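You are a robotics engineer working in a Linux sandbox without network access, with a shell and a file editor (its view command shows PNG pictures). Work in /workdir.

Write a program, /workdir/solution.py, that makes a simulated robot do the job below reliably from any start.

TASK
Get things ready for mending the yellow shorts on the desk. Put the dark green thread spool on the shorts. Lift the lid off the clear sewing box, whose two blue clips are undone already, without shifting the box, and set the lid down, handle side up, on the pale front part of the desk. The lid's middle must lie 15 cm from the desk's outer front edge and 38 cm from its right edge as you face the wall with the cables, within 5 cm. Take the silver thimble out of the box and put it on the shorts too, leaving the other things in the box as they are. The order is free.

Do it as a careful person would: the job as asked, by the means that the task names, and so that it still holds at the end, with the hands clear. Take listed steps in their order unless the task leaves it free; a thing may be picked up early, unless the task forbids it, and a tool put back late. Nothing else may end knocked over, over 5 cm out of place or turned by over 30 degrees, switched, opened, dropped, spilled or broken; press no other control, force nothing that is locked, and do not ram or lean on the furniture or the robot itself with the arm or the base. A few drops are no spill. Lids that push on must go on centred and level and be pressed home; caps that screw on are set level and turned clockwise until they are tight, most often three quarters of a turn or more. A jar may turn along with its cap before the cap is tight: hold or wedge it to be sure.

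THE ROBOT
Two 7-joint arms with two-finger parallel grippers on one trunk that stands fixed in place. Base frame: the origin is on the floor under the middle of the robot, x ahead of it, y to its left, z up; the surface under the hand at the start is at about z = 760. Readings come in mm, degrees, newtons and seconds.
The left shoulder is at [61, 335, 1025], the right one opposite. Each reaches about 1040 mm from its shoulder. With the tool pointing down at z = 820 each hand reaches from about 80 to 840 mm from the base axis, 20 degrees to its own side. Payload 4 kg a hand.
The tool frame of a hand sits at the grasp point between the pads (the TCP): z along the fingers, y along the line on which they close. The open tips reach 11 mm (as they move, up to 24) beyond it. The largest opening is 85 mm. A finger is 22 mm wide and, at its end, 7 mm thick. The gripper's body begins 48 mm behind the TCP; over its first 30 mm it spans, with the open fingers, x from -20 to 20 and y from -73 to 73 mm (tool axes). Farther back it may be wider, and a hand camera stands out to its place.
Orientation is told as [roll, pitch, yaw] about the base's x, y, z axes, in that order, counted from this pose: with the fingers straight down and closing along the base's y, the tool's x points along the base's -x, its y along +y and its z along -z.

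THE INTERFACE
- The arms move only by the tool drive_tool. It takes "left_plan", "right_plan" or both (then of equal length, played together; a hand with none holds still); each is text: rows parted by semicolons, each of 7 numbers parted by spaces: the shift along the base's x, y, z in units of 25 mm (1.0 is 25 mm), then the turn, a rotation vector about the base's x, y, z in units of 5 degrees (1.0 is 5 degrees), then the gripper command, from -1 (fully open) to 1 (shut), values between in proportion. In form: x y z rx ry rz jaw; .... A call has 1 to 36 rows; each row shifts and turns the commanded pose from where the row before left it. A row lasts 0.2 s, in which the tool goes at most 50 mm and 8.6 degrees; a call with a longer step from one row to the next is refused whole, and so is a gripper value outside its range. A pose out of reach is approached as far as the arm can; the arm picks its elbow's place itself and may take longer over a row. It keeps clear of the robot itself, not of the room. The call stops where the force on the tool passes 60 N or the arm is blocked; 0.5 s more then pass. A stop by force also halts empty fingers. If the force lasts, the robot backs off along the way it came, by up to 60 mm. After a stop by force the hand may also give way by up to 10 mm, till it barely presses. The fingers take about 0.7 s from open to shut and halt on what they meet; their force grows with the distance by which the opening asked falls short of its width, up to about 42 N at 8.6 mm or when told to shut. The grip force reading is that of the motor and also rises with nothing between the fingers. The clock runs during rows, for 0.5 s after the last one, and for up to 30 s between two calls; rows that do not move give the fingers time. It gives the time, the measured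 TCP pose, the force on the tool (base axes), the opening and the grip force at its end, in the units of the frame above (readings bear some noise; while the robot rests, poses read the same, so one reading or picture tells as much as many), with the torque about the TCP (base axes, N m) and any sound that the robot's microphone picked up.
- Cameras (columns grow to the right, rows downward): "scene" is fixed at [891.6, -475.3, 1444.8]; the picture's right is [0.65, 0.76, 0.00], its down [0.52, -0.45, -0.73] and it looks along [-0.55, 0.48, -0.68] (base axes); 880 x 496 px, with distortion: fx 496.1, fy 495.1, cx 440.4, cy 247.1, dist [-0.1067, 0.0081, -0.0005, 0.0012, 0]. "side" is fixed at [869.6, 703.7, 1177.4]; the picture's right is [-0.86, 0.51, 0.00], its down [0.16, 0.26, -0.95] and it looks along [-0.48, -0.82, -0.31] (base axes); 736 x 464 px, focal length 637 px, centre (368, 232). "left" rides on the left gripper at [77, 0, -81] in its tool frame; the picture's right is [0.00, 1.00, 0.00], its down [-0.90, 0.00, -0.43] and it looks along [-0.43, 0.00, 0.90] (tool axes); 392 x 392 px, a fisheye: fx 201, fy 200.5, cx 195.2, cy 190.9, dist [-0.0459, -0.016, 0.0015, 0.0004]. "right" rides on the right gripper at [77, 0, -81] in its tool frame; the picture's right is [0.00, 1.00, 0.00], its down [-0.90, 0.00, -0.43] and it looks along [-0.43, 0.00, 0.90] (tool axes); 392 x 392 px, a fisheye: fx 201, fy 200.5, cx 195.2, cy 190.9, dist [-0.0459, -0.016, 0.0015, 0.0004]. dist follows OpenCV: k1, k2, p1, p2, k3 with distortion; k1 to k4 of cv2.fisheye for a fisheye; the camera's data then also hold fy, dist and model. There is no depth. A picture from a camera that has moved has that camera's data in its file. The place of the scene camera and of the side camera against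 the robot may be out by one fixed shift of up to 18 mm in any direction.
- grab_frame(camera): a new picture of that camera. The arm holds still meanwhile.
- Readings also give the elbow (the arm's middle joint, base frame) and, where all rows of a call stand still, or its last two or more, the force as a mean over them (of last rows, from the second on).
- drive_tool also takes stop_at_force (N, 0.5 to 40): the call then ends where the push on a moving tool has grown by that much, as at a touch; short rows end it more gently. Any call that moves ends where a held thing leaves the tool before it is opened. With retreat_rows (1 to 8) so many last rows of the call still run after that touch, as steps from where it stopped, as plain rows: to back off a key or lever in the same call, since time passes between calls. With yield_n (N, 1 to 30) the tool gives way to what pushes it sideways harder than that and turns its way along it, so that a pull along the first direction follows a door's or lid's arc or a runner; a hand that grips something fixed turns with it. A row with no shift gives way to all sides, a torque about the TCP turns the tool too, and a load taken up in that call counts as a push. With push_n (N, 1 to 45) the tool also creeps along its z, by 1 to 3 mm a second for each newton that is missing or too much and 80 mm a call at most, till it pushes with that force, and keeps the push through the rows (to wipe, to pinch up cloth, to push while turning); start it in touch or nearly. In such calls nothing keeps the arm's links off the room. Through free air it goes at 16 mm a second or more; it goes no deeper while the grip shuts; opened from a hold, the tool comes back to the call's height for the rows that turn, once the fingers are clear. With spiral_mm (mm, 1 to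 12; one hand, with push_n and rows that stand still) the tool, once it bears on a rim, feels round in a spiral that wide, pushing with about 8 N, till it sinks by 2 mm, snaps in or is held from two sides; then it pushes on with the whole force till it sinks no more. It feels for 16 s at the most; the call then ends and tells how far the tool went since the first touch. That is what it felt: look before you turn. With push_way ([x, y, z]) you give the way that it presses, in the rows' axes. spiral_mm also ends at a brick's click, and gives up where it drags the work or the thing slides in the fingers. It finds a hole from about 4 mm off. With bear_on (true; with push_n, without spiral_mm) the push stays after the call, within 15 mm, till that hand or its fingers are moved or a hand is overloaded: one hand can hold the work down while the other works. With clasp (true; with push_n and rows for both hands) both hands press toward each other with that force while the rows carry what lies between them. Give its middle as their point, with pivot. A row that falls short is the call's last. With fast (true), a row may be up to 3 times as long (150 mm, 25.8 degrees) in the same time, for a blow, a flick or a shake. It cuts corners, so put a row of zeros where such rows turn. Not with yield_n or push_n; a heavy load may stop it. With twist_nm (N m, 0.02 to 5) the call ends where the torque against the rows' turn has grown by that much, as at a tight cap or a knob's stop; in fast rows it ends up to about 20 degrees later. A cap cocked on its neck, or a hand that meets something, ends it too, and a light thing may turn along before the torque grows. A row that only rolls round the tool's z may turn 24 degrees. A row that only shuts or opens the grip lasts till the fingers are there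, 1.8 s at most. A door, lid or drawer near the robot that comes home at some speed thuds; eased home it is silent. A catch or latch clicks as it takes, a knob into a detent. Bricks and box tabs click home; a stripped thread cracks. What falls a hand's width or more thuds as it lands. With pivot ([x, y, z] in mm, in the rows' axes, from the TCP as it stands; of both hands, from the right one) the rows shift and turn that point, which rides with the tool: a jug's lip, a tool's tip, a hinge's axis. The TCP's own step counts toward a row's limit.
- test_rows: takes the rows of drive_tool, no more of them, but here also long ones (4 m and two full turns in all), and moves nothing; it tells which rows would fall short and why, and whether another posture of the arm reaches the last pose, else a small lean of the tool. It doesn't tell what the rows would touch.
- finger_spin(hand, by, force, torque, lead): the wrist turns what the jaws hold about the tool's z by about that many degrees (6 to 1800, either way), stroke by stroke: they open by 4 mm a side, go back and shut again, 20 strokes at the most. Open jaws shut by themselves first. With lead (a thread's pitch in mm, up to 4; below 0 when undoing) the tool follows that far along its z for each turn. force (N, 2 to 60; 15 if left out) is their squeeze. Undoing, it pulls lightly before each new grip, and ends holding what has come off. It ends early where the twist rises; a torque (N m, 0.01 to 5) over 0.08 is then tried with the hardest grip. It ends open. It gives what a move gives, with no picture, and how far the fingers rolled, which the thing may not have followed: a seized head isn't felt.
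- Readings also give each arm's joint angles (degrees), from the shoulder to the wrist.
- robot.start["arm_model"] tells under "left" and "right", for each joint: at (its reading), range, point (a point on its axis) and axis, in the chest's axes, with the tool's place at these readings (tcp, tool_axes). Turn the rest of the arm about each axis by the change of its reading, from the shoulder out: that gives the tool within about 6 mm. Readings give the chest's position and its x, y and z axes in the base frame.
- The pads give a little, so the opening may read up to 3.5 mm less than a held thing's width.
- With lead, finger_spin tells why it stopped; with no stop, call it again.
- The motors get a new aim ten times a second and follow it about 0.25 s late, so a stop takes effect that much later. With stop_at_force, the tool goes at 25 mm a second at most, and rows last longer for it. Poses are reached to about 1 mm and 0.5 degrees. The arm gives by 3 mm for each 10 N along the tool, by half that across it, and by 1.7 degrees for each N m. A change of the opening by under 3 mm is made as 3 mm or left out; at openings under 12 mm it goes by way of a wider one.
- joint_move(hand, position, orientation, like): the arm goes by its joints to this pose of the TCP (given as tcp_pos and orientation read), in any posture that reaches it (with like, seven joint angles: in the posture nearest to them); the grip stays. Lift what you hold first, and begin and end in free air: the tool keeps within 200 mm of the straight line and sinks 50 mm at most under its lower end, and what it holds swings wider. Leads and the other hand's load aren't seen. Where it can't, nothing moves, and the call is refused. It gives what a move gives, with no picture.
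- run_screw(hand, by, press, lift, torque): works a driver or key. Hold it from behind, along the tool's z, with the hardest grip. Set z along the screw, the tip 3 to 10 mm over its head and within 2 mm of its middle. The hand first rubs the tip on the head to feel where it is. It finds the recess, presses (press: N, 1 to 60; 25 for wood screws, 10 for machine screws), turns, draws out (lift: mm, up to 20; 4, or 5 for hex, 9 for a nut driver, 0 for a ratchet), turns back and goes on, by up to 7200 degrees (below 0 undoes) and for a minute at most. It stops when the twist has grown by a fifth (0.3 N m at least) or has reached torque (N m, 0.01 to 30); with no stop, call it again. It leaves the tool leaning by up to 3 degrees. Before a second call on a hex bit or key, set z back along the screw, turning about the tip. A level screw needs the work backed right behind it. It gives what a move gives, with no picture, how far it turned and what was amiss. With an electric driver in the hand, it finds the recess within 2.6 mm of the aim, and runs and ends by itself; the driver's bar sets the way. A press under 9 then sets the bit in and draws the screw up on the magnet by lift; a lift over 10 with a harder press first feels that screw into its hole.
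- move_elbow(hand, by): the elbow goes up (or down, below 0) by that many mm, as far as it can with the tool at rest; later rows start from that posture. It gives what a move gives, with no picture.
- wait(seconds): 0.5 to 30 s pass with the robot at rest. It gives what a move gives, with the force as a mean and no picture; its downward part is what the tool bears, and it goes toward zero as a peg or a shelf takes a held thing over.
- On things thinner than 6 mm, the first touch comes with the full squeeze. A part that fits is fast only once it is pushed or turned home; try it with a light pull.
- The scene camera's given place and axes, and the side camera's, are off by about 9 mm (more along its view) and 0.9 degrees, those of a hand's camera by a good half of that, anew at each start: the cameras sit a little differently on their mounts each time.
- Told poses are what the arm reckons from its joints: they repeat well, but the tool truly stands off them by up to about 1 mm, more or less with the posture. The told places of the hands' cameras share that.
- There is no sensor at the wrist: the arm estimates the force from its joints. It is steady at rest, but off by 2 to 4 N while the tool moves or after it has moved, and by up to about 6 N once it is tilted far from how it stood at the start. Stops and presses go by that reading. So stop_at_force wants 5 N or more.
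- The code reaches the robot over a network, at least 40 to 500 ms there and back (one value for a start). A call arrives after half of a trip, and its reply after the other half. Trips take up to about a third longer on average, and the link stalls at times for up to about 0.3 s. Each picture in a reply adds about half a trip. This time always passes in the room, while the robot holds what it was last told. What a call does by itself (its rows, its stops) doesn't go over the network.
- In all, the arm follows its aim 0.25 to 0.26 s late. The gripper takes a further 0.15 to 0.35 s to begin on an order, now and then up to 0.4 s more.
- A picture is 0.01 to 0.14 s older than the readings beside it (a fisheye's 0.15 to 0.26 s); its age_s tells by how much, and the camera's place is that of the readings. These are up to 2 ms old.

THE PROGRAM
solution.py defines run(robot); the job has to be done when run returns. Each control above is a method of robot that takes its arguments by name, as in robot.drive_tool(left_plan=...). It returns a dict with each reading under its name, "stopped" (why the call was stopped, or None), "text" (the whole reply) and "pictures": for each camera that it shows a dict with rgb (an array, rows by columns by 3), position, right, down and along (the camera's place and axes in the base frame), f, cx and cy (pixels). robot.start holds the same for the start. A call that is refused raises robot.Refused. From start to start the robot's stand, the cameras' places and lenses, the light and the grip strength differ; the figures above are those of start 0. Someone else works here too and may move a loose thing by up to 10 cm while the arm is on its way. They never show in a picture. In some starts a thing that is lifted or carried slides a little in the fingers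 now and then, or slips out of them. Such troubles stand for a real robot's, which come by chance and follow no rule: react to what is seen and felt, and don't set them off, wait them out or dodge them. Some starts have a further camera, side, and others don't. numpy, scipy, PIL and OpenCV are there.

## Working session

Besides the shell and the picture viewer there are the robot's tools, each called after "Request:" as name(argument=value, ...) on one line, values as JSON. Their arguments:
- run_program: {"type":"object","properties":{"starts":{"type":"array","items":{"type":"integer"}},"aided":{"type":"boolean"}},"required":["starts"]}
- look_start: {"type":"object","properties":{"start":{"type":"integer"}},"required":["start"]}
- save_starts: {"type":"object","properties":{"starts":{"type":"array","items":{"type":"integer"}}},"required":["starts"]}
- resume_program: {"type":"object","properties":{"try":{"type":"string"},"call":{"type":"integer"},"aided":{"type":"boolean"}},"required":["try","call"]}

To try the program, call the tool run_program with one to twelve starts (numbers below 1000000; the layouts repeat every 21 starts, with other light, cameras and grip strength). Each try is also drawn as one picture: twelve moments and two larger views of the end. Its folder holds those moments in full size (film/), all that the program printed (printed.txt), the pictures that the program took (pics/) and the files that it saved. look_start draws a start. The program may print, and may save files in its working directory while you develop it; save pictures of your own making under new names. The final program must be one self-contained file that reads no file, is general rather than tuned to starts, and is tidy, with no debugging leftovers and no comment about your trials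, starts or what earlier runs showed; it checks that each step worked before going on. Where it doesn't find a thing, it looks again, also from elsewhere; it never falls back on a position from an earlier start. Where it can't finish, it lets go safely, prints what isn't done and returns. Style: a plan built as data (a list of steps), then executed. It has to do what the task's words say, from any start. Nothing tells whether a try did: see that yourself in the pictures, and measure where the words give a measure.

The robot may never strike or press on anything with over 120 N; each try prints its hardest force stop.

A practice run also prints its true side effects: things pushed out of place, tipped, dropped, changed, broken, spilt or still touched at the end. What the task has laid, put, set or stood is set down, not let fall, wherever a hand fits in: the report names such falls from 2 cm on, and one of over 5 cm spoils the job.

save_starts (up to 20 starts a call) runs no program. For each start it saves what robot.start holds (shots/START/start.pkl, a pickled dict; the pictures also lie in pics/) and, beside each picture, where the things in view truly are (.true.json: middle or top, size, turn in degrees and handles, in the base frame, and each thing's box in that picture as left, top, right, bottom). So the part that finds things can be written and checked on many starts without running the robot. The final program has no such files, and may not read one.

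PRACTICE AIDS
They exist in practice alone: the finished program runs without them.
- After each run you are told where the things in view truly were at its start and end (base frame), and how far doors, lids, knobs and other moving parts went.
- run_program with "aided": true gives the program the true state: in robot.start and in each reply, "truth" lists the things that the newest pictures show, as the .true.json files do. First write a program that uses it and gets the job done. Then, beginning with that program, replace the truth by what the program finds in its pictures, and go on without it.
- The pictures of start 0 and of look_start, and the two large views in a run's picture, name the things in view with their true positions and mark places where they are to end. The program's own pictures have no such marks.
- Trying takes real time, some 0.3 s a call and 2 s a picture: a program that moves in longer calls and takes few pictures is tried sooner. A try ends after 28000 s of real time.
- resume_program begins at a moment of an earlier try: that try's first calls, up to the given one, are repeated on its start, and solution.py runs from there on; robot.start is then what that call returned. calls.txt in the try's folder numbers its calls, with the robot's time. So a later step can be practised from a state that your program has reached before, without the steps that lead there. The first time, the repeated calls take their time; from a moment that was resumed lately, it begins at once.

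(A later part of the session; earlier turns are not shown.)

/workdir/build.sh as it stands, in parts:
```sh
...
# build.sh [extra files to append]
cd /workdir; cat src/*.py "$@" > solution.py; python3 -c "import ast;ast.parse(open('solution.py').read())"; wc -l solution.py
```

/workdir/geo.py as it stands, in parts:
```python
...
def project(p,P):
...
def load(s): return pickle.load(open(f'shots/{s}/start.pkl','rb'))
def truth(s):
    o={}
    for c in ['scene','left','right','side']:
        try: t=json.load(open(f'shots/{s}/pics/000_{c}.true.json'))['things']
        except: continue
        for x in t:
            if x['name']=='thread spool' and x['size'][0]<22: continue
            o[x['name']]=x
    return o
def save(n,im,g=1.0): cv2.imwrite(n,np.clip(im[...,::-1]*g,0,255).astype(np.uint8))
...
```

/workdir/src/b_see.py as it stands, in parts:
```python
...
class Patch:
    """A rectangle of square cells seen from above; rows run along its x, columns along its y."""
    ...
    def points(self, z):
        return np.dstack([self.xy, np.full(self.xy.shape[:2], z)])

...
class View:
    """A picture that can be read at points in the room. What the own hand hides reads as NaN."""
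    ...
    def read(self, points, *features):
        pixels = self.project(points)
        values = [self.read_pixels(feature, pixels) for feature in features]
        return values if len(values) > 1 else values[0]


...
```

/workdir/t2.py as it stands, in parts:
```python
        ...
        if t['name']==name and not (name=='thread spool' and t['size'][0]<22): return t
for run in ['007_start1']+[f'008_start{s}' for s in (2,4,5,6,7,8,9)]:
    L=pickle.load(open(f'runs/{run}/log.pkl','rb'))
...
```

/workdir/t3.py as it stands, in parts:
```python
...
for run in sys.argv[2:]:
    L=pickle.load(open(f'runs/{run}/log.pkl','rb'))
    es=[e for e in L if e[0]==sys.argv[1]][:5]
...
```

```bash
cd /workdir && cut -c1-230 runs/009_start1/log.txt | head -190
```

```text
start spool [903, -68, 772] y-16 t90; shorts [767, 104, 766]; lid [520, 200, 847] y0 t0; thimble [568, 130, 775] y0 t0; handle [520, 228, 853] now-0.0; box [520, 200, 802] y0 t0 [array([ -7,   6, -27,  85,   3,  89, 160]), array([
===== the hands are clear
  1 joint l t9 [ 429.9  470.5 1080.2] [-160    0    0] w85.2 g0 F[-0.4 -0.5  0.2] J[-20  12   1  87   0  81   1]   
  2 joint r t17 [ 430.1 -470.3 1080.2] [160   0   0] w85.2 g0 F[-0.9 -0.4 -0.4] J[-20  12   1  87   0  82   1]   
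===== the hands' cameras are calibrated
      find_handle -> ([532.5, 197.5, 853. ,   6. ,   0. ,   0. ])  (0.3s)
  3 drive l t20 [ 533.4  196.3 1019.9] [164   0   0] w85.2 g0 F[ 0.2  0.9 -0.2] J[  8  27 -13  77   6  77  -5]   
  4 look left   
      find_handle -> ([525., 200., 853.,   0.,   0.,   0.])  (0.3s)
  5 drive l t25 [526.5 211.4 981.8] [79  0  0] w85.2 g0 F[0.4 0.7 1.4] J[ -6  30 -32  83  16  72  73]   
  6 look left   
  7 drive l t28 [514.6 203.2 982. ] [164   0   0] w85.2 g0 F[ 0.1 -0.1 -0.6] J[  7  26 -12  86   5  69  -4]   
  8 look left   
  9 drive l t32 [521.4 189.8 982.2] [-111    0    0] w85.2 g0 F[-0.3  0.  -0.2] J[ 20  26   6  84  -3  70 -83]   
 10 look left   
      fit_outlines -> Fit([[519.1, 199.6, 853.0, -1.4, 0.0, 0.0]] mount=[1.25, 3.43, -0.17, 0.09, 0.11, 0.01] matched=[[100, 100, 100]])  (0.0s)
      fit_outlines -> Fit([[519.1, 198.8, 853.0, -1.4, 0.0, 0.0], [519.5, 199.4, 843.0, 0.0, 0.0, 0.0]] mount=[2.01, 1.18, 3.1, -0.36, -0.09, -0.12] matched=[[100, 100, 100], [78, 67, 88]])  (0.1s)
 11 joint l t38 [ 429.6  470.7 1080.2] [-160    0    0] w85.2 g0 F[-0.6  0.9  0.2] J[-19  12   3  87  -1  81   2]   
 12 drive r t43 [489.5 178.8 976.9] [144   0 -15] w85.2 g0 F[-0.8 -0.1 -0.8] J[ 44  42 -10  60   7  63 -89]   
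 13 look right   
 14 drive r t47 [498.7 172.8 978.5] [-131   10    0] w85.2 g0 F[-1.2  0.4 -0.3] J[ 39  48 -26  50  20  75  -9]   
 15 look right   
 16 drive r t52 [502.5 167.1 976.8] [-46   0  15] w85.2 g0 F[-1.2 -0.7 -1.9] J[ 31  47 -42  59  36  69  66]   
 17 look right   
      fit_outlines -> Fit([[518.9, 200.4, 853.0, -1.1, 0.0, 0.0]] mount=[-3.39, 3.68, -4.01, -0.07, -0.26, -0.09] matched=[[100, 100, 100]])  (0.0s)
      fit_outlines -> Fit([[518.8, 199.3, 853.0, -0.0, 0.0, 0.0], [519.1, 199.5, 843.0, 1.0, 0.0, 0.0]] mount=[-5.69, 0.42, 0.05, -0.77, 0.49, -1.04] matched=[[100, 100, 100], [86, 81, 90]])  (0.1s)
===== the desk is measured
 18 drive r t56 [ 433.9 -319.9 1089.4] [-105    0    0] w85.2 g0 F[-1.5 -0.2  0.1] J[-25  10 -31  89   5  82  68]   
 19 look right   
      find_desk -> Desk(corner=([ 347.4, -501.5]), heading=(1.2317183050230935))  (0.1s)
 20 drive r t60 [ 502.7 -329.  1088.8] [-180    0    0] w85.2 g0 F[-0.9 -1.2 -0.7] J[-12  19 -18  76   6  86  -5]   
 21 look right   
      find_desk -> Desk(corner=([ 348.2, -497.9]), heading=(0.835916902920302))  (0.1s)
===== the green spool lies on the shorts
      find_shorts -> None  (0.0s)
      find_shorts -> None  (0.0s)
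      find_shorts -> Shorts([728.4 178.1 763. ])  (0.0s)
 22 joint r t62 [ 430.1 -470.1 1080.3] [160   0   0] w85.2 g0 F[-0.8 -0.2  0. ] J[-20  11   1  87   0  81   1]   
 23 drive l t66 [ 691.4  186.  1014.2] [167  15   0] w85.2 g0 F[0.4 0.2 0.8] J[  8  38 -10  60   8  68  -4]   
 24 look left   
      find_shorts -> Shorts([771.9  99.8 763. ])  (0.1s)
 25 drive l t68 [ 714.5  118.9 1010.6] [162  20   0] w85.2 g0 F[-0.4  0.7  0.7] J[ 12  41 -11  58   9  62  -4]   
 26 look left   
      find_shorts -> Shorts([772.1  98.5 763. ])  (0.1s)
      find_spool -> Spool(centre=([915.2, -58.3, 772.5]), heading=(-17.916171479718216))  (0.1s)
 27 drive l t70 [804.4  -7.  937.1] [155  40   0] w85.2 g0 F[-1.5 -0.4  0.8] J[20 51 -9 61 13 28 -8]   
 28 look left   
      find_spool -> Spool(centre=([902.8, -69.8, 772.5]), heading=(-15.000264500633776))  (0.0s)
      choose -> Choice(left [890.5 -66.5 783.1] [165.  50.   0.] 85.0)  (0.0s)
 29 drive l t73 [890.8 -67.2 906. ] [165  50   0] w85.2 g0 F[-1.3  0.   1. ] J[ 31  67   7  39  14  26 -26]   
 30 look left   
      find_spool -> Spool(centre=([904.1, -69.5, 772.5]), heading=(-16.062394344781225))  (0.0s)
      choose -> Choice(left [891.9 -66.  783.1] [163.9  50.    0. ] 85.0)  (0.0s)
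 31 drive l t75 [892.2 -65.6 828.3] [164  50   0] w85.2 g0 F[-0.9  0.   1.6] J[ 31  72   8  42  14  18 -27]   
 32 look left   
      find_spool -> Spool(centre=([903.9, -70. , 772.5]), heading=(-17.027787887367268))  (0.0s)
      choose -> Choice(left [891.8 -66.3 783.1] [163.  50.   0.] 85.0)  (0.0s)
 33 drive l t77 [891.5 -66.3 813.5] [163  50   0] w85.2 g0 F[-0.5 -1.8  0.3] J[ 31  73   8  42  14  17 -26]   
 34 drive! l t80 [891.1 -66.8 782.7] [163  50   0] w85.2 g0 F[-0.6 -0.7  1.2] J[ 31  76   9  41  14  14 -28]   
      free_spot -> ([764.5, 144.4, 763. ])  (0.0s)
 35 drive l t81 [891.2 -66.8 782.8] [163  50   0] w58.0 g26 F[-0.5 -0.8  1. ] J[ 31  76   9  42  14  14 -28]   spool [903, -69, 772] y-16 t90
      choose -> Choice(left [758.4 145.4 791. ] [164.8  20.    0.5] 85.0)  (0.0s)
 36 drive l t83 [891.4 -66.1 826.8] [163  50   0] w58.0 g25 F[-1.3  0.6  0.9] J[ 30  72   7  42  14  17 -26]   spool [903, -68, 816] y-16 t90
 37 drive l t87 [758.8 144.9 826.6] [164  20   0] w58.0 g26 F[-0.4  0.8  0.5] J[ 10  55 -11  64  12  42  -6]   spool [763, 145, 812] y164 t91
 38 drive l t88 [758.1 145.6 816.5] [165  20   1] w58.0 g26 F[-0.9 -1.  -0.2] J[ 10  56 -11  66  12  39  -7]   spool [763, 145, 802] y165 t90
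 39 drive! l t91 [757.9 145.2 790.3] [165  20   0] w58.0 g26 F[-0.1 -1.   1.3] J[ 10  58 -10  66  13  38  -8]   spool [763, 145, 775] y164 t91; shorts [767, 104, 765]
 40 drive l t93 [757.9 145.3 790.2] [164  20   0] w71.2 g0 F[-0.1 -1.1  0.6] J[ 10  58 -10  66  13  38  -7]   spool [762, 144, 776] y160 t92
 41 drive l t95 [757.6 145.7 825.4] [164  20   0] w71.2 g0 F[-0.4  0.2 -0.3] J[ 10  55 -11  64  12  42  -6]   
 42 drive l t97 [757.8 144.9 904.9] [164  20   0] w71.2 g0 F[-0.3  0.6  0.9] J[ 10  50 -12  59  11  52  -5]   
 43 drive l t99 [ 715.   118.3 1010. ] [162  20   0] w85.2 g0 F[0.4 0.1 0.4] J[ 12  41 -13  58  10  62  -5]   
 44 look left   
      find_shorts -> Shorts([772.4  98.6 763. ])  (0.0s)
 45 drive l t101 [718.5 156.1 960.6] [165  15   0] w85.2 g0 F[0.1 0.4 0.7] J[ 10  45 -12  58  10  63  -5]   
 46 look left   
      find_spool -> Spool(centre=([762.7, 144.3, 772.5]), heading=(-14.921920632035409))  (0.0s)
===== the lid lies at its place on the desk
 47 drive l t104 [ 520.   198.7 1021.6] [164   0   0] w85.2 g0 F[ 0.4  0.8 -0.2] J[  7  25 -14  80   6  76  -4]   
 48 look left   
      find_handle -> ([518.8, 199.3, 853. ,   0. ,   0. ,   0. ])  (1.3s)
 49 drive l t108 [514.1 214.8 962.1] [109   0   0] w85.2 g0 F[-0.4  0.1 -0.8] J[ -3  28 -27  88  14  66  45]   
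 50 look left   
 51 drive l t112 [505.1 189.9 963.3] [-142    0    0] w85.2 g0 F[0.6 0.5 0.4] J[ 17  26  -1  89   0  66 -56]   
 52 look left   
      fit_outlines -> Fit([[518.8, 199.1, 848.1, 0.6, 0.1, 9.1]] mount=None matched=[[100, 100]])  (0.0s)
 53 drive l t115 [518.6 236.8 924.6] [-179    0   -9] w21.6 g0 F[0.2 0.3 0.7] J[ 13  30  -6  90  13  63 -25]   
 54 look left   
      fit_outlines -> Fit([[518.4, 200.1, 848.1, -1.5, 0.1, 9.1]] mount=None matched=[[56]])  (0.0s)
 55 drive l t118 [519.5 237.9 890.8] [178   0  -9] w21.6 g0 F[-0.2 -0.3  0.9] J[ 13  33  -6  93  14  58 -24]   
 56 look left   
      fit_outlines -> Fit([[518.6, 199.4, 848.1, -0.5, 0.1, 9.1]] mount=None matched=[[34]])  (0.0s)
>>> While seeing to it that the lid lies at its place on the desk: the lid is no longer where it was.
 57 drive l t119 [519.2 238.  905.4] [178   0  -9] w21.6 g0 F[-0.2  0.   0. ] J[ 13  31  -6  92  14  60 -24]   
 58 drive l t121 [ 519.2  199.7 1014.6] [164   0   0] w84.8 g0 F[-0.1  0.4  0.2] J[  7  25 -13  81   6  75  -4]   
 59 look left   
      find_handle -> ([520.9, 200.1, 853. ,   0. ,   0. ,   0. ])  (1.2s)
 60 drive l t126 [516.1 216.3 962.9] [108   0   0] w84.8 g0 F[0.1 0.1 0.1] J[ -4  29 -27  88  14  67  46]   
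 61 look left   
 62 drive l t130 [507.4 188.9 962.9] [-141    0    0] w84.8 g0 F[ 0.2  0.  -0.8] J[ 17  26  -1  89   0  65 -56]   
 63 look left   
      fit_outlines -> Fit([[518.7, 198.9, 849.2, 0.1, -0.4, 6.8]] mount=None matched=[[100, 100]])  (0.0s)
 64 drive l t133 [518.2 237.5 924.2] [-180    0   -7] w21.6 g0 F[ 0.   0.5 -0.6] J[ 12  29  -6  92  11  61 -23]   
 65 look left   
      fit_outlines -> Fit([[518.6, 199.6, 849.2, -1.9, -0.4, 6.8]] mount=None matched=[[59]])  (0.0s)
 66 drive l t135 [519.4 239.  889.5] [178   0  -7] w21.6 g0 F[-0.6  0.7 -1. ] J[ 12  32  -6  94  12  56 -22]   
 67 look left   
      fit_outlines -> Fit([[522.5, 201.1, 849.2, 6.7, -0.4, 6.8]] mount=None matched=[[6]])  (0.0s)
>>> While seeing to it that the lid lies at its place on the desk: the lid is no longer where it was.
 68 drive l t137 [520.2 239.  906.2] [178   0  -7] w21.6 g0 F[-0.9  0.3 -0.1] J[ 11  31  -6  93  12  58 -22]   
 69 drive l t139 [ 518.9  199.3 1016.3] [163   0   0] w84.8 g0 F[ 0.8  0.6 -0.1] J[  7  25 -13  80   6  75  -4]   
 70 look left   
      find_handle -> ([521.1, 199.6, 853. ,   0. ,   0. ,   0. ])  (1.2s)
 71 drive l t143 [515.4 216.2 961.9] [109   0   0] w84.8 g0 F[-0.2  0.   0.7] J[ -4  29 -27  88  14  67  45]   
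 72 look left   
 73 drive l t148 [507.8 188.4 963.5] [-142    0    0] w84.8 g0 F[0.2 0.3 0.7] J[ 17  26  -1  89   0  65 -56]   
 74 look left   
      fit_outlines -> Fit([[518.7, 199.2, 848.7, 0.1, 0.3, 6.8]] mount=None matched=[[100, 100]])  (0.0s)
 75 drive l t150 [519.1 238.2 923.8] [-180    0   -7] w21.6 g0 F[-0.3  0.2 -0.8] J[ 11  30  -6  91  11  62 -22]   
 76 look left   
      fit_outlines -> Fit([[518.4, 199.7, 848.7, -1.4, 0.3, 6.8]] mount=None matched=[[56]])  (0.0s)
 77 drive l t153 [519.3 238.7 890. ] [179   0  -7] w21.6 g0 F[-0.4  0.3  0.7] J[ 11  32  -6  94  12  57 -23]   
 78 look left   
      fit_outlines -> Fit([[520.7, 207.5, 848.7, -28.5, 0.3, 6.8]] mount=None matched=[[45]])  (0.0s)
>>> While seeing to it that the lid lies at its place on the desk: the lid is no longer where it was.
 79 drive l t154 [519.7 238.  905.6] [179   0  -7] w21.6 g0 F[-0.3  0.1 -1.2] J[ 11  31  -6  92  12  59 -22]   
 80 drive l t156 [ 518.9  199.9 1015.5] [164   0   0] w85.2 g0 F[-0.7  0.7 -0.2] J[  7  25 -14  81   6  75  -4]   
 81 look left   
      find_handle -> ([520.9, 199.7, 853. ,   0. ,   0. ,   0. ])  (1.2s)
 82 drive l t160 [515.5 216.6 962.3] [108   0   0] w85.2 g0 F[-0.2 -0.2  0.3] J[ -4  29 -27  88  14  67  46]   
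 83 look left   
 84 drive l t165 [507.4 189.1 962.9] [-141    0    0] w85.2 g0 F[0.5 0.6 0. ] J[ 17  26   0  89   0  65 -56]   
 85 look left   
      fit_outlines -> Fit([[518.7, 198.9, 848.8, 0.1, 0.0, 6.9]] mount=None matched=[[100, 100]])  (0.0s)
 86 drive l t168 [518.1 237.1 923. ] [180   0  -7] w22.3 g0 F[-0.1  1.3  0.1] J[ 12  30  -6  91  11  62 -22]   
 87 look left   
      fit_outlines -> Fit([[518.3, 199.6, 848.8, -1.1, 0.0, 6.9]] mount=None matched=[[59]])  (0.0s)
 88 drive l t170 [519.5 238.3 889.9] [179   0  -7] w22.3 g0 F[1.4 0.  2. ] J[ 12  32  -6  94  12  57 -22]   
 89 look left   
      fit_outlines -> Fit([[517.9, 200.8, 848.8, -8.1, 0.0, 6.9]] mount=None matched=[[40]])  (0.0s)
 90 drive l t172 [523.1 239.4 882. ] [172   0  -7] w22.3 g0 F[-0.6  0.1  0.1] J[ 10  33  -8  95  14  54 -17]   
 91 drive! l t174 [523.4 239.1 875.3] [172   0  -7] w22.3 g0 F[-0.7  1.   0.6] J[ 11  33  -7  95  14  53 -17] stopped in row 8 (left hand): the force on the tool changed by as much as was asked; the commanded pose now li  
 92 drive! l t176 [523.5 238.5 875.3] [172   0  -7] w22.3 g0 F[-0.2  0.7  1. ] J[ 10  33  -8  95  13  54 -17] stopped in row 6 (left hand): the force on the tool changed by as much as was asked; the commanded pose now li  
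 93 drive l t177 [523.2 239.7 876.1] [172   0  -7] w22.3 g0 F[-0.3  0.9 -0.2] J[ 10  33  -8  95  13  54 -17]   lid [520, 201, 847] y0 t0; handle [520, 229, 853] now-0.0
 94 drive l t179 [523.4 239.7 876.4] [172   0  -7] w8.4 g26 F[-0.2  0.9  0. ] J[ 10  33  -8  95  13  54 -17]   lid [517, 202, 847] y-4 t0; thimble [564, 129, 775] y-1 t0; handle [519, 230, 853] now0.2; box [517, 201, 802] y-2 t0
 95 drive l t181 [523.4 239.4 906. ] [172   0  -7] w7.9 g26 F[ 0.1  1.5 -0.9] J[ 10  31  -8  93  13  58 -16]   lid [516, 202, 876] y-5 t1; thimble [562, 129, 775] y-2 t0; handle [519, 230, 883] now0.0; box [516, 201, 802] y-2 t0
 96 look left   
      handle_sag -> (4.337931225607619)  (0.0s)
 97 drive l t182 [523.2 239.5 910.8] [172   0  -7] w7.9 g26 F[-0.1  1.6 -0.6] J[ 10  31  -8  92  12  59 -15]   lid [516, 202, 881] y-5 t1; handle [518, 230, 887] now0.0
 98 drive l t187 [490.7 -74.6 910.5] [-179    0    0] w7.9 g26 F[-0.9  0.3 -0.2] J[ 39  45  -8  65   6  71 -48]   lid [490, -116, 885] y4 t6; handle [488, -87, 888] now-0.0
 99 drive l t190 [490.3 -75.6 816.3] [-179    0    0] w7.9 g26 F[0.4 0.4 0.9] J[ 40  51  -7  71   6  58 -49]   lid [490, -117, 791] y4 t6; handle [488, -88, 794] now-0.0
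100 drive! l t193 [489.8 -75.2 799.9] [-179    0    0] w7.9 g26 F[-0.4 -0.3  0.7] J[ 40  52  -7  72   7  56 -49] stopped in row 11 (left hand): the force on the tool changed by as much as was asked; the commanded pose now l  lid [
101 drive! l t194 [490.  -75.4 800.1] [-179    0    0] w7.9 g26 F[-0.8  0.   0.1] J[ 40  52  -7  72   7  56 -49] stopped in row 3 (left hand): the force on the tool changed by as much as was asked; the commanded pose now li  handl
102 drive l t195 [490.1 -75.4 800.8] [-179    0    0] w7.9 g26 F[-0.4 -0.3 -1.4] J[ 40  52  -7  72   7  56 -49]   lid [490, -116, 771] y4 t0; handle [488, -88, 777] now0.1
103 drive l t196 [490.2 -75.4 800.9] [-179    0    0] w20.8 g0 F[-0.4 -0.4 -0.6] J[ 40  52  -7  72   7  56 -49]   lid [490, -116, 770] y4 t0; handle [488, -88, 776] now-0.0
104 drive l t198 [490.1 -75.2 836. ] [-179    0    0] w20.8 g0 F[ 1.   0.1 -0.3] J[ 40  50  -7  70   6  61 -48]   
105 drive l t200 [489.9 -75.7 904.1] [-179    0    0] w20.8 g0 F[-0.6  0.4 -0.8] J[ 40  45  -7  65   6  70 -48]   
106 drive l t203 [ 484.5 -116.2  943.8] [133   0   0] w85.2 g0 F[0.9 0.6 0.1] J[ 39  48 -18  54  13  80  -7]   
107 look left   
      find_handle -> ([ 489.3, -116.3,  776. ,    6. ,    0. ,    0. ])  (1.3s)
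108 drive l t208 [493.  -99.7 904.5] [79  0  0] w85.2 g0 F[0.  1.1 1. ] J[ 33  51 -29  59  23  75  44]   
109 look left   
110 drive l t212 [ 473.1 -118.9  904.7] [-172    0    0] w85.2 g0 F[-0.2 -0.4 -0.5] J[ 45  48  -5  60   4  72 -58]   
111 look left   
      fit_outlines -> Fit([[488.0, -117.5, 773.8, 3.5, -1.2, 6.3]] mount=None matched=[[100, 100]])  (0.0s)
===== the thimble is on the shorts
112 drive l t216 [ 715.3  118.  1010.1] [162  20   0] w85.2 g0 F[-0.4 -0.1  1.2] J[ 13  41 -11  58   8  62  -4]   
113 look left   
      find_shorts -> Shorts([772.1  98.8 763. ])  (0.0s)
114 drive l t220 [519.6 203.  917.4] [78  0  0] w85.2 g0 F[ 0.4 -0.3 -0.3] J[ -5  34 -32  91  20  61  69]   
115 look left   
116 drive l t224 [516.2 199.8 915.8] [164   0   0] w85.2 g0 F[ 0.4 -0.2  0.6] J[  8  30 -11  92   7  59  -5]   
117 look left   
118 drive l t228 [517.  196.5 917.6] [-112    0    0] w85.2 g0 F[ 0.2 -0.5  0.4] J[ 23  30  10  92  -6  59 -79]   
119 look left   
      fit_outlines -> Fit([[515.4, 200.1, 843.0, -2.6, 0.0, 0.0]] mount=None matched=[[75, 59, 69]])  (0.0s)
      find_thimble -> (0.8470700169141075, ([562.2, 130.7]))  (0.0s)
      choose -> Choice(left [552.5 137.3 794.8] [157.8  30.    6. ] 31.0)  (0.5s)
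      free_spot -> ([771.2,  59.3, 763. ])  (0.0s)
120 drive l t233 [552.6 137.4 904.9] [158  30   6] w31.6 g0 F[-0.1  0.5  0.3] J[ -3  27 -26 114  15  12  -7]   
121 drive l t236 [552.3 137.3 833.9] [158  30   6] w31.6 g0 F[0.  0.  0.4] J[  5  34 -16 118  16  -1  -8]   
122 look left   
123 drive! l t239 [553.  137.1 794.9] [158  30   6] w31.6 g0 F[-0.7  0.4  1. ] J[  6  40 -13 120  17  -8  -7]   
124 drive l t241 [553.2 137.2 795.2] [158  30   6] w17.2 g19 F[-0.5  0.6  1.4] J[  6  40 -13 120  17  -8  -7]   thimble [563, 131, 775] y-1 t1
      choose -> Choice(left [762.   65.6 794.2] [158.8  30.1   6.4] 31.0)  (0.0s)
125 drive l t244 [553.4 137.2 896.8] [158  30   6] w16.8 g18 F[-0.2  0.6  0.2] J[ -4  28 -26 115  15  11  -7]   thimble [563, 131, 876] y0 t5
126 drive l t248 [761.3  65.  897.2] [159  30   6] w16.8 g18 F[-0.8 -1.1  0.9] J[  6  51 -25  68  18  35  -6]   thimble [772, 59, 876] y1 t5
127 drive l t250 [762.3  65.9 819.2] [159  30   6] w16.8 g18 F[0.1 0.6 1. ] J[  6  57 -22  70  19  26  -6]   thimble [772, 60, 798] y1 t5
128 drive! l t253 [762.1  65.  794.8] [159  30   6] w16.8 g18 F[-0.6 -0.1  2.1] J[  7  59 -21  71  19  23  -6]   spool [762, 144, 777] y159 t93; shorts [768, 104, 765]; thimble [772, 59, 774] y1 t5
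129 drive l t255 [761.7  65.7 794.4] [159  30   6] w30.0 g0 F[0.6 0.3 0.3] J[  7  59 -21  71  19  23  -7]   spool [763, 144, 776] y160 t92; shorts [767, 104, 765]; thimble [765, 61, 776] y13 t10
130 drive l t257 [762.1  65.6 829.8] [159  30   6] w30.0 g0 F[-0.1  0.1  0. ] J[  7  56 -22  70  18  27  -6]   
131 drive l t259 [762.2  65.3 905.2] [159  30   6] w30.0 g0 F[-0.1 -0.3  0.5] J[  6  51 -24  66  17  36  -5]   
```

```bash
cd /workdir && grep -v "drive" runs/009_start3/log.txt | grep -v " look " | cut -c1-200 | grep -v find_handle | head -90; head -5 runs/009_start3/log.txt | cut -c150-400
```

```text
start spool [853, -18, 772] y-16 t90; shorts [717, 154, 766]; lid [470, 250, 847] y0 t0; thimble [518, 180, 775] y0 t0; handle [470, 278, 853] now-0.0; box [470, 250, 802] y0 t0 [array([  35,   28,   
===== the hands are clear
  1 joint l t8 [ 430.   469.8 1080.3] [-160    0    0] w85.1 g0 F[-2.3  0.4  1.3] J[-20  12   1  87   0  81   1]   
  2 joint r t16 [ 430.2 -470.1 1079.8] [160   0   0] w85.1 g0 F[ 0.8  1.5 -1.2] J[-18  12   4  87  -1  81   1]   
===== the hands' cameras are calibrated
      fit_outlines -> Fit([[469.5, 249.7, 853.0, -0.7, 0.0, 0.0]] mount=[1.79, -3.81, -3.04, -0.14, 0.03, -0.02] matched=[[100, 100, 100]])  (0.0s)
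      fit_outlines -> Fit([[469.5, 248.8, 853.0, -0.7, 0.0, 0.0], [469.7, 249.5, 843.0, -0.0, 0.0, 0.0]] mount=[3.44, -5.02, 0.82, -0.35, -0.37, -0.21] matched=[[100, 100, 100], [77, 80, 84]])  (0.1s)
 11 joint l t36 [ 430.2  469.8 1080.5] [-160    0    0] w85.1 g0 F[-0.7 -1.5  1.7] J[-20  12   1  87   0  81   1]   
      fit_outlines -> Fit([[469.6, 250.5, 853.0, -0.8, 0.0, 0.0]] mount=[1.99, -4.48, 7.81, -0.02, 0.14, -0.13] matched=[[100, 100, 100]])  (0.0s)
      fit_outlines -> Fit([[469.6, 249.5, 853.0, 0.1, 0.0, 0.0], [469.7, 249.5, 843.0, 0.8, 0.0, 0.0]] mount=[-0.5, -6.07, 11.35, -0.34, 0.89, -0.95] matched=[[100, 100, 97], [90, 82, 85]])  (0.1s)
===== the desk is measured
      find_desk -> Desk(corner=([ 299. , -454.7]), heading=(1.0611151537319985))  (0.1s)
      find_desk -> Desk(corner=([ 232.9, -453.8]), heading=(0.8931942212861493))  (0.1s)
      find_desk -> Desk(corner=([ 207.4, -450.9]), heading=(0.7072216760489237))  (0.1s)
      find_desk -> Desk(corner=([ 299.5, -449.5]), heading=(0.9064212194835143))  (0.1s)
===== the green spool lies on the shorts
      find_shorts -> None  (0.0s)
      find_shorts -> None  (0.0s)
      find_shorts -> Shorts([710.  147.9 763. ])  (0.0s)
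      find_shorts -> Shorts([723.2 151.8 763. ])  (0.0s)
      find_spool -> Spool(centre=([856.4, -41.5, 772.5]), heading=(-8.690577777737488))  (0.1s)
      find_spool -> Spool(centre=([852.9, -17.8, 772.5]), heading=(-14.307214596317266))  (0.0s)
      choose -> Choice(left [842.  -15.1 783.7] [165.7  45.    0. ] 85.0)  (0.0s)
 31 joint r t80 [ 429.5 -469.3 1079.9] [160   0   0] w85.1 g0 F[ 0.3  0.  -1.4] J[-22  12  -1  87   0  82   1]   
      find_spool -> Spool(centre=([854.1, -18.9, 772.5]), heading=(-15.760255508589296))  (0.0s)
      choose -> Choice(left [843.3 -15.9 783.7] [164.2  45.    0. ] 85.0)  (0.0s)
      find_spool -> Spool(centre=([853.8, -19.8, 772.5]), heading=(-16.203338014108027))  (0.0s)
      choose -> Choice(left [843.  -16.6 783.7] [163.8  45.    0. ] 85.0)  (0.0s)
      free_spot -> ([715. , 196.8, 763. ])  (0.0s)
      choose -> Choice(left [713.5 197.  791.1] [168.1  10.    0.3] 85.0)  (0.0s)
      find_shorts -> Shorts([722.  146.9 763. ])  (0.0s)
      find_spool -> Spool(centre=([712.6, 196.7, 772.5]), heading=(-11.586714721701483))  (0.0s)
===== the lid lies at its place on the desk
      fit_outlines -> Fit([[469.2, 248.9, 848.5, 0.4, -0.1, 7.5]] mount=None matched=[[100, 100]])  (0.0s)
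      fit_outlines -> Fit([[469.2, 249.4, 848.5, -0.9, -0.1, 7.5]] mount=None matched=[[54]])  (0.0s)
      fit_outlines -> Fit([[470.4, 249.8, 848.5, -6.0, -0.1, 7.5]] mount=None matched=[[34]])  (0.0s)
>>> While seeing to it that the lid lies at its place on the desk: the lid is no longer where it was.
      fit_outlines -> Fit([[469.0, 249.0, 849.8, -0.2, -0.9, 4.3]] mount=None matched=[[100, 100]])  (0.0s)
      fit_outlines -> Fit([[468.5, 248.7, 849.8, -2.2, 0.0, 0.0]] mount=None matched=[[65]])  (0.0s)
      fit_outlines -> Fit([[467.1, 249.6, 849.8, -7.2, 0.0, 0.0]] mount=None matched=[[27]])  (0.0s)
>>> While seeing to it that the lid lies at its place on the desk: the lid is no longer where it was.
      fit_outlines -> Fit([[469.3, 248.8, 849.3, -0.1, -0.2, 6.1]] mount=None matched=[[100, 100]])  (0.0s)
      fit_outlines -> Fit([[469.4, 249.1, 849.3, -0.3, -0.2, 6.1]] mount=None matched=[[59]])  (0.0s)
      fit_outlines -> Fit([[473.3, 259.5, 849.3, -33.1, -0.2, 6.1]] mount=None matched=[[40]])  (0.0s)
>>> While seeing to it that the lid lies at its place on the desk: the lid is no longer where it was.
      fit_outlines -> Fit([[469.2, 248.8, 849.1, 0.4, -0.3, 7.1]] mount=None matched=[[100, 100]])  (0.0s)
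      fit_outlines -> Fit([[469.4, 249.4, 849.1, -0.7, -0.3, 7.1]] mount=None matched=[[56]])  (0.0s)
      fit_outlines -> Fit([[474.3, 261.5, 849.1, -36.9, -0.3, 7.1]] mount=None matched=[[43]])  (0.0s)
>>> While seeing to it that the lid lies at its place on the desk: the lid is no longer where it was.
      fit_outlines -> Fit([[469.1, 249.0, 849.3, 0.1, -0.5, 5.9]] mount=None matched=[[100, 100]])  (0.0s)
      fit_outlines -> Fit([[469.3, 249.1, 849.3, -0.9, -0.5, 5.9]] mount=None matched=[[59]])  (0.0s)
      fit_outlines -> Fit([[474.2, 261.9, 849.3, -38.1, -0.5, 5.9]] mount=None matched=[[40]])  (0.0s)
>>> While seeing to it that the lid lies at its place on the desk: the lid is no longer where it was.
      fit_outlines -> Fit([[469.2, 248.8, 848.7, 0.2, 0.3, 7.8]] mount=None matched=[[100, 100]])  (0.0s)
===== the thimble is on the shorts
>>> While seeing to it that the thimble is on the shorts: the box is not open.
>>> While seeing to it that the thimble is on the shorts: the box is not open.
>>> While seeing to it that the thimble is on the shorts: the box is not open.
>>> While seeing to it that the thimble is on the shorts: the box is not open.
>>> While seeing to it that the thimble is on the shorts: the box is not open.
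>>> While seeing to it that the thimble is on the shorts: the box is not open.
===== the green spool lies on the shorts
      find_shorts -> Shorts([722.2 147.  763. ])  (0.0s)
      find_spool -> Spool(centre=([712.4, 196.5, 772.5]), heading=(-11.987320251573578))  (0.0s)
===== the lid lies at its place on the desk
      fit_outlines -> Fit([[469.3, 248.7, 848.9, 0.4, -0.6, 7.5]] mount=None matched=[[100, 100]])  (0.0s)
      fit_outlines -> Fit([[469.4, 249.5, 848.9, -1.1, -0.6, 7.5]] mount=None matched=[[56]])  (0.0s)
      fit_outlines -> Fit([[469.6, 250.0, 848.9, -6.1, -0.6, 7.5]] mount=None matched=[[34]])  (0.0s)
>>> While seeing to it that the lid lies at its place on the desk: the lid is no longer where it was.
      fit_outlines -> Fit([[469.2, 248.8, 850.2, 0.0, -1.2, 4.4]] mount=None matched=[[100, 100]])  (0.0s)
      fit_outlines -> Fit([[468.9, 248.8, 850.2, -2.1, 0.0, 0.0]] mount=None matched=[[65]])  (0.0s)
      fit_outlines -> Fit([[469.8, 248.8, 850.2, 0.2, 0.0, 0.0]] mount=None matched=[[43]])  (0.0s)
      handle_sag -> (6.492030299169581)  (0.0s)
      fit_outlines -> Fit([[441.8, -70.5, 774.6, -0.7, -2.0, 2.7]] mount=None matched=[[100, 100]])  (0.0s)
===== the thimble is on the shorts
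      find_shorts -> Shorts([722.2 147.  763. ])  (0.1s)
      fit_outlines -> Fit([[469.8, 249.5, 843.0, -0.1, 0.0, 0.0]] mount=None matched=[[82, 66, 75]])  (0.0s)
      find_thimble -> (0.8667971743477361, ([518.8, 180.9]))  (0.0s)
      choose -> Choice(left [505.2 190.  794.2] [155.4  40.    6. ] 42.0)  (0.5s)
      free_spot -> ([720.1, 110.5, 763. ])  (0.0s)
      choose -> Choice(left [706.4 117.8 793. ] [161.2  40.1   6. ] 42.0)  (0.0s)
      find_shorts -> Shorts([722.2 147.2 763. ])  (0.0s)
      find_thimble -> (0.7813715275135458, ([712.7, 111.9]))  (0.0s)
===== the hands are clear
185 joint l t354 [ 430.   469.3 1079.6] [-160    0    0] w85.1 g0 F[ 0.2  0.7 -0.1] J[-20  12   1  87   0  81   1]   
>>> Done: the hands are clear.
>>> Done: the hands' cameras are calibrated.
>>> Done: the desk is measured.
>>> Done: the green spool lies on the shorts.
>>> Done: the lid lies at its place on the desk.
0; box [470, 250, 802] y0 t0 [array([  35,   28,   66,   78,  -26,   90, -152]), array([  0,  20, -37,  86,  12,  77, 142])]
```

View /workdir/runs/009_start3/film.png

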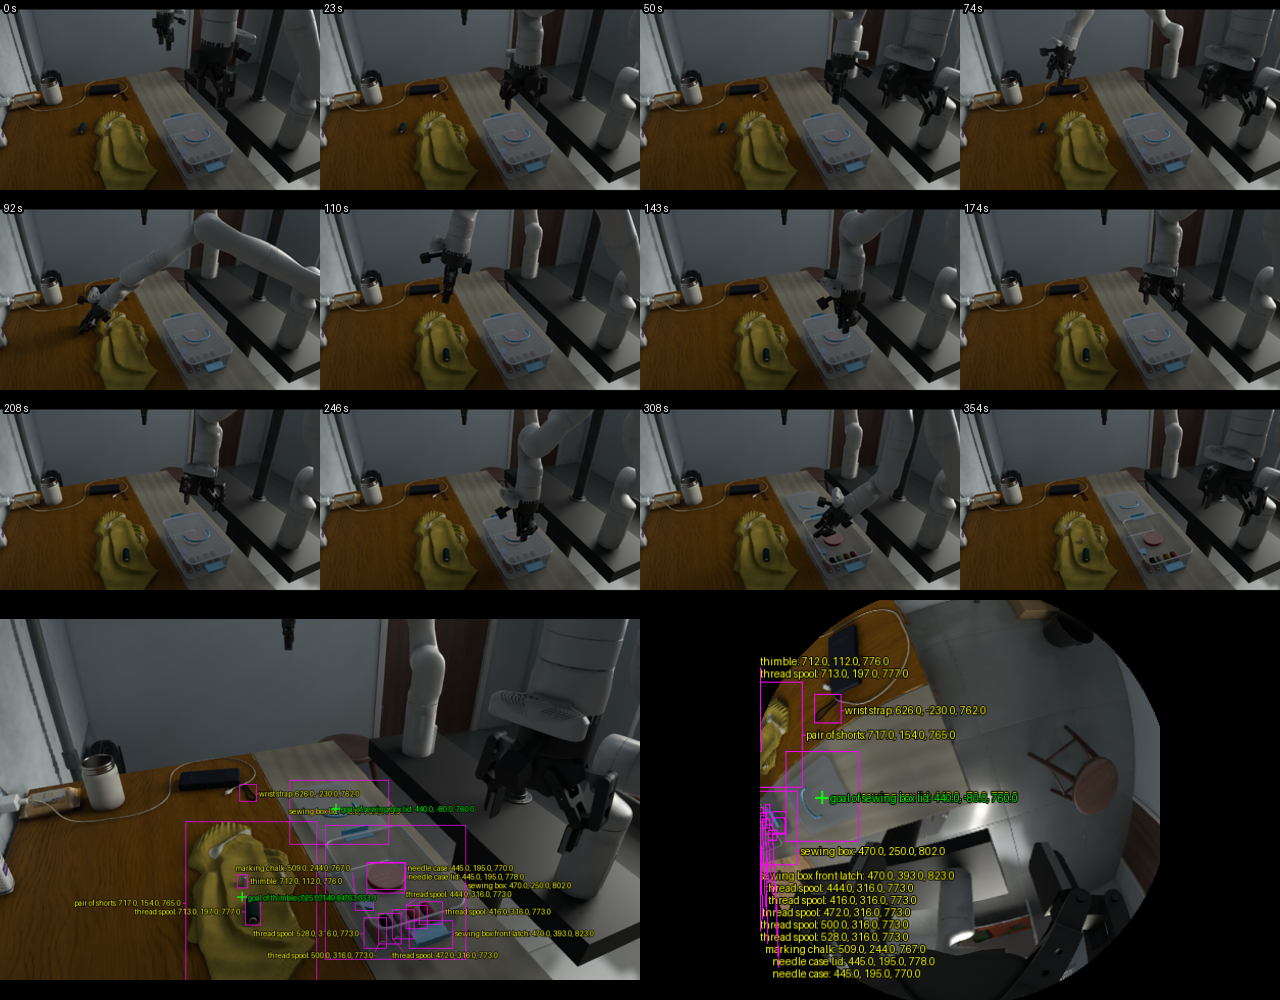

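```bash
cd /workdir && cat > dev.py <<'EOF'
import sys,time,pickle,glob,re
from geo import load,truth,save
exec(''.join(open(f).read() for f in sorted(glob.glob('src/*.py'))))
np.set_printoptions(suppress=True,linewidth=200,precision=1)
class H:
    def __init__(s,e,mount=None):
        s.mount=(e[7] if len(e)>7 else np.zeros(6)) if mount is None else mount; s.width=e[6]
        s.pose=namedtuple('P','position axes')(e[4],e[5])
def V(e,mount=None): return View(e[2],H(e,mount))
def th(e,name):
    for t in e[3] or []:
        if t['name']==name and not (name=='thread spool' and t['size'][0]<22): return t
RUNS=['007_start1']+[f'008_start{s}' for s in (2,4,5,6,7,8,9)]
def logof(run): return pickle.load(open(f'runs/{run}/log.pkl','rb'))
def byn(run): return {e[0]:e for e in logof(run)}
def looks_before(run,word):
    """call numbers of the looks that are directly followed by a log line with this word"""
    out=[]; last=None
    for l in open(f'runs/{run}/log.txt'):
        m=re.match(r'\s*(\d+) look',l)
        if m: last=int(m.group(1))
        elif word in l and last is not None and last not in out: out.append(last)
    return out
def warp(view,patch,z):
    uv=np.nan_to_num(view.project(patch.points(z)),nan=-9).astype(np.float32)
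    return cv2.remap(view.picture['rgb'],uv[...,0],uv[...,1],cv2.INTER_CUBIC)[::-1,::-1].copy()
def sheet(run,ns,name='v/m.png',cols=4,gain=1.5,scale=1.0):
    P=byn(run); ims=[]
    for n in ns:
        im=np.clip(P[n][2]['rgb']*gain,0,255).astype(np.uint8); cv2.putText(im,str(n),(3,18),0,.6,(255,255,0),2); ims.append(im)
    while len(ims)%cols: ims.append(ims[0]*0)
    a=np.vstack([np.hstack(ims[i:i+cols]) for i in range(0,len(ims),cols)])
    save(name,cv2.resize(a,None,fx=scale,fy=scale,interpolation=cv2.INTER_AREA))
EOF
cat > t11.py <<'EOF'
from dev import *
run='009_start3'; P=byn(run); ns=looks_before(run,'find_desk')
a=np.hstack([P[n][2]['rgb'] for n in ns])
b=np.hstack([cv2.resize(warp(V(P[n]),Patch((400,-250),(350,350),1.8),760),(392,392)) for n in ns])
save('v/m.png',np.vstack([a,b]),1.6)
EOF
python3 t11.py
```

```text
(no output)
```

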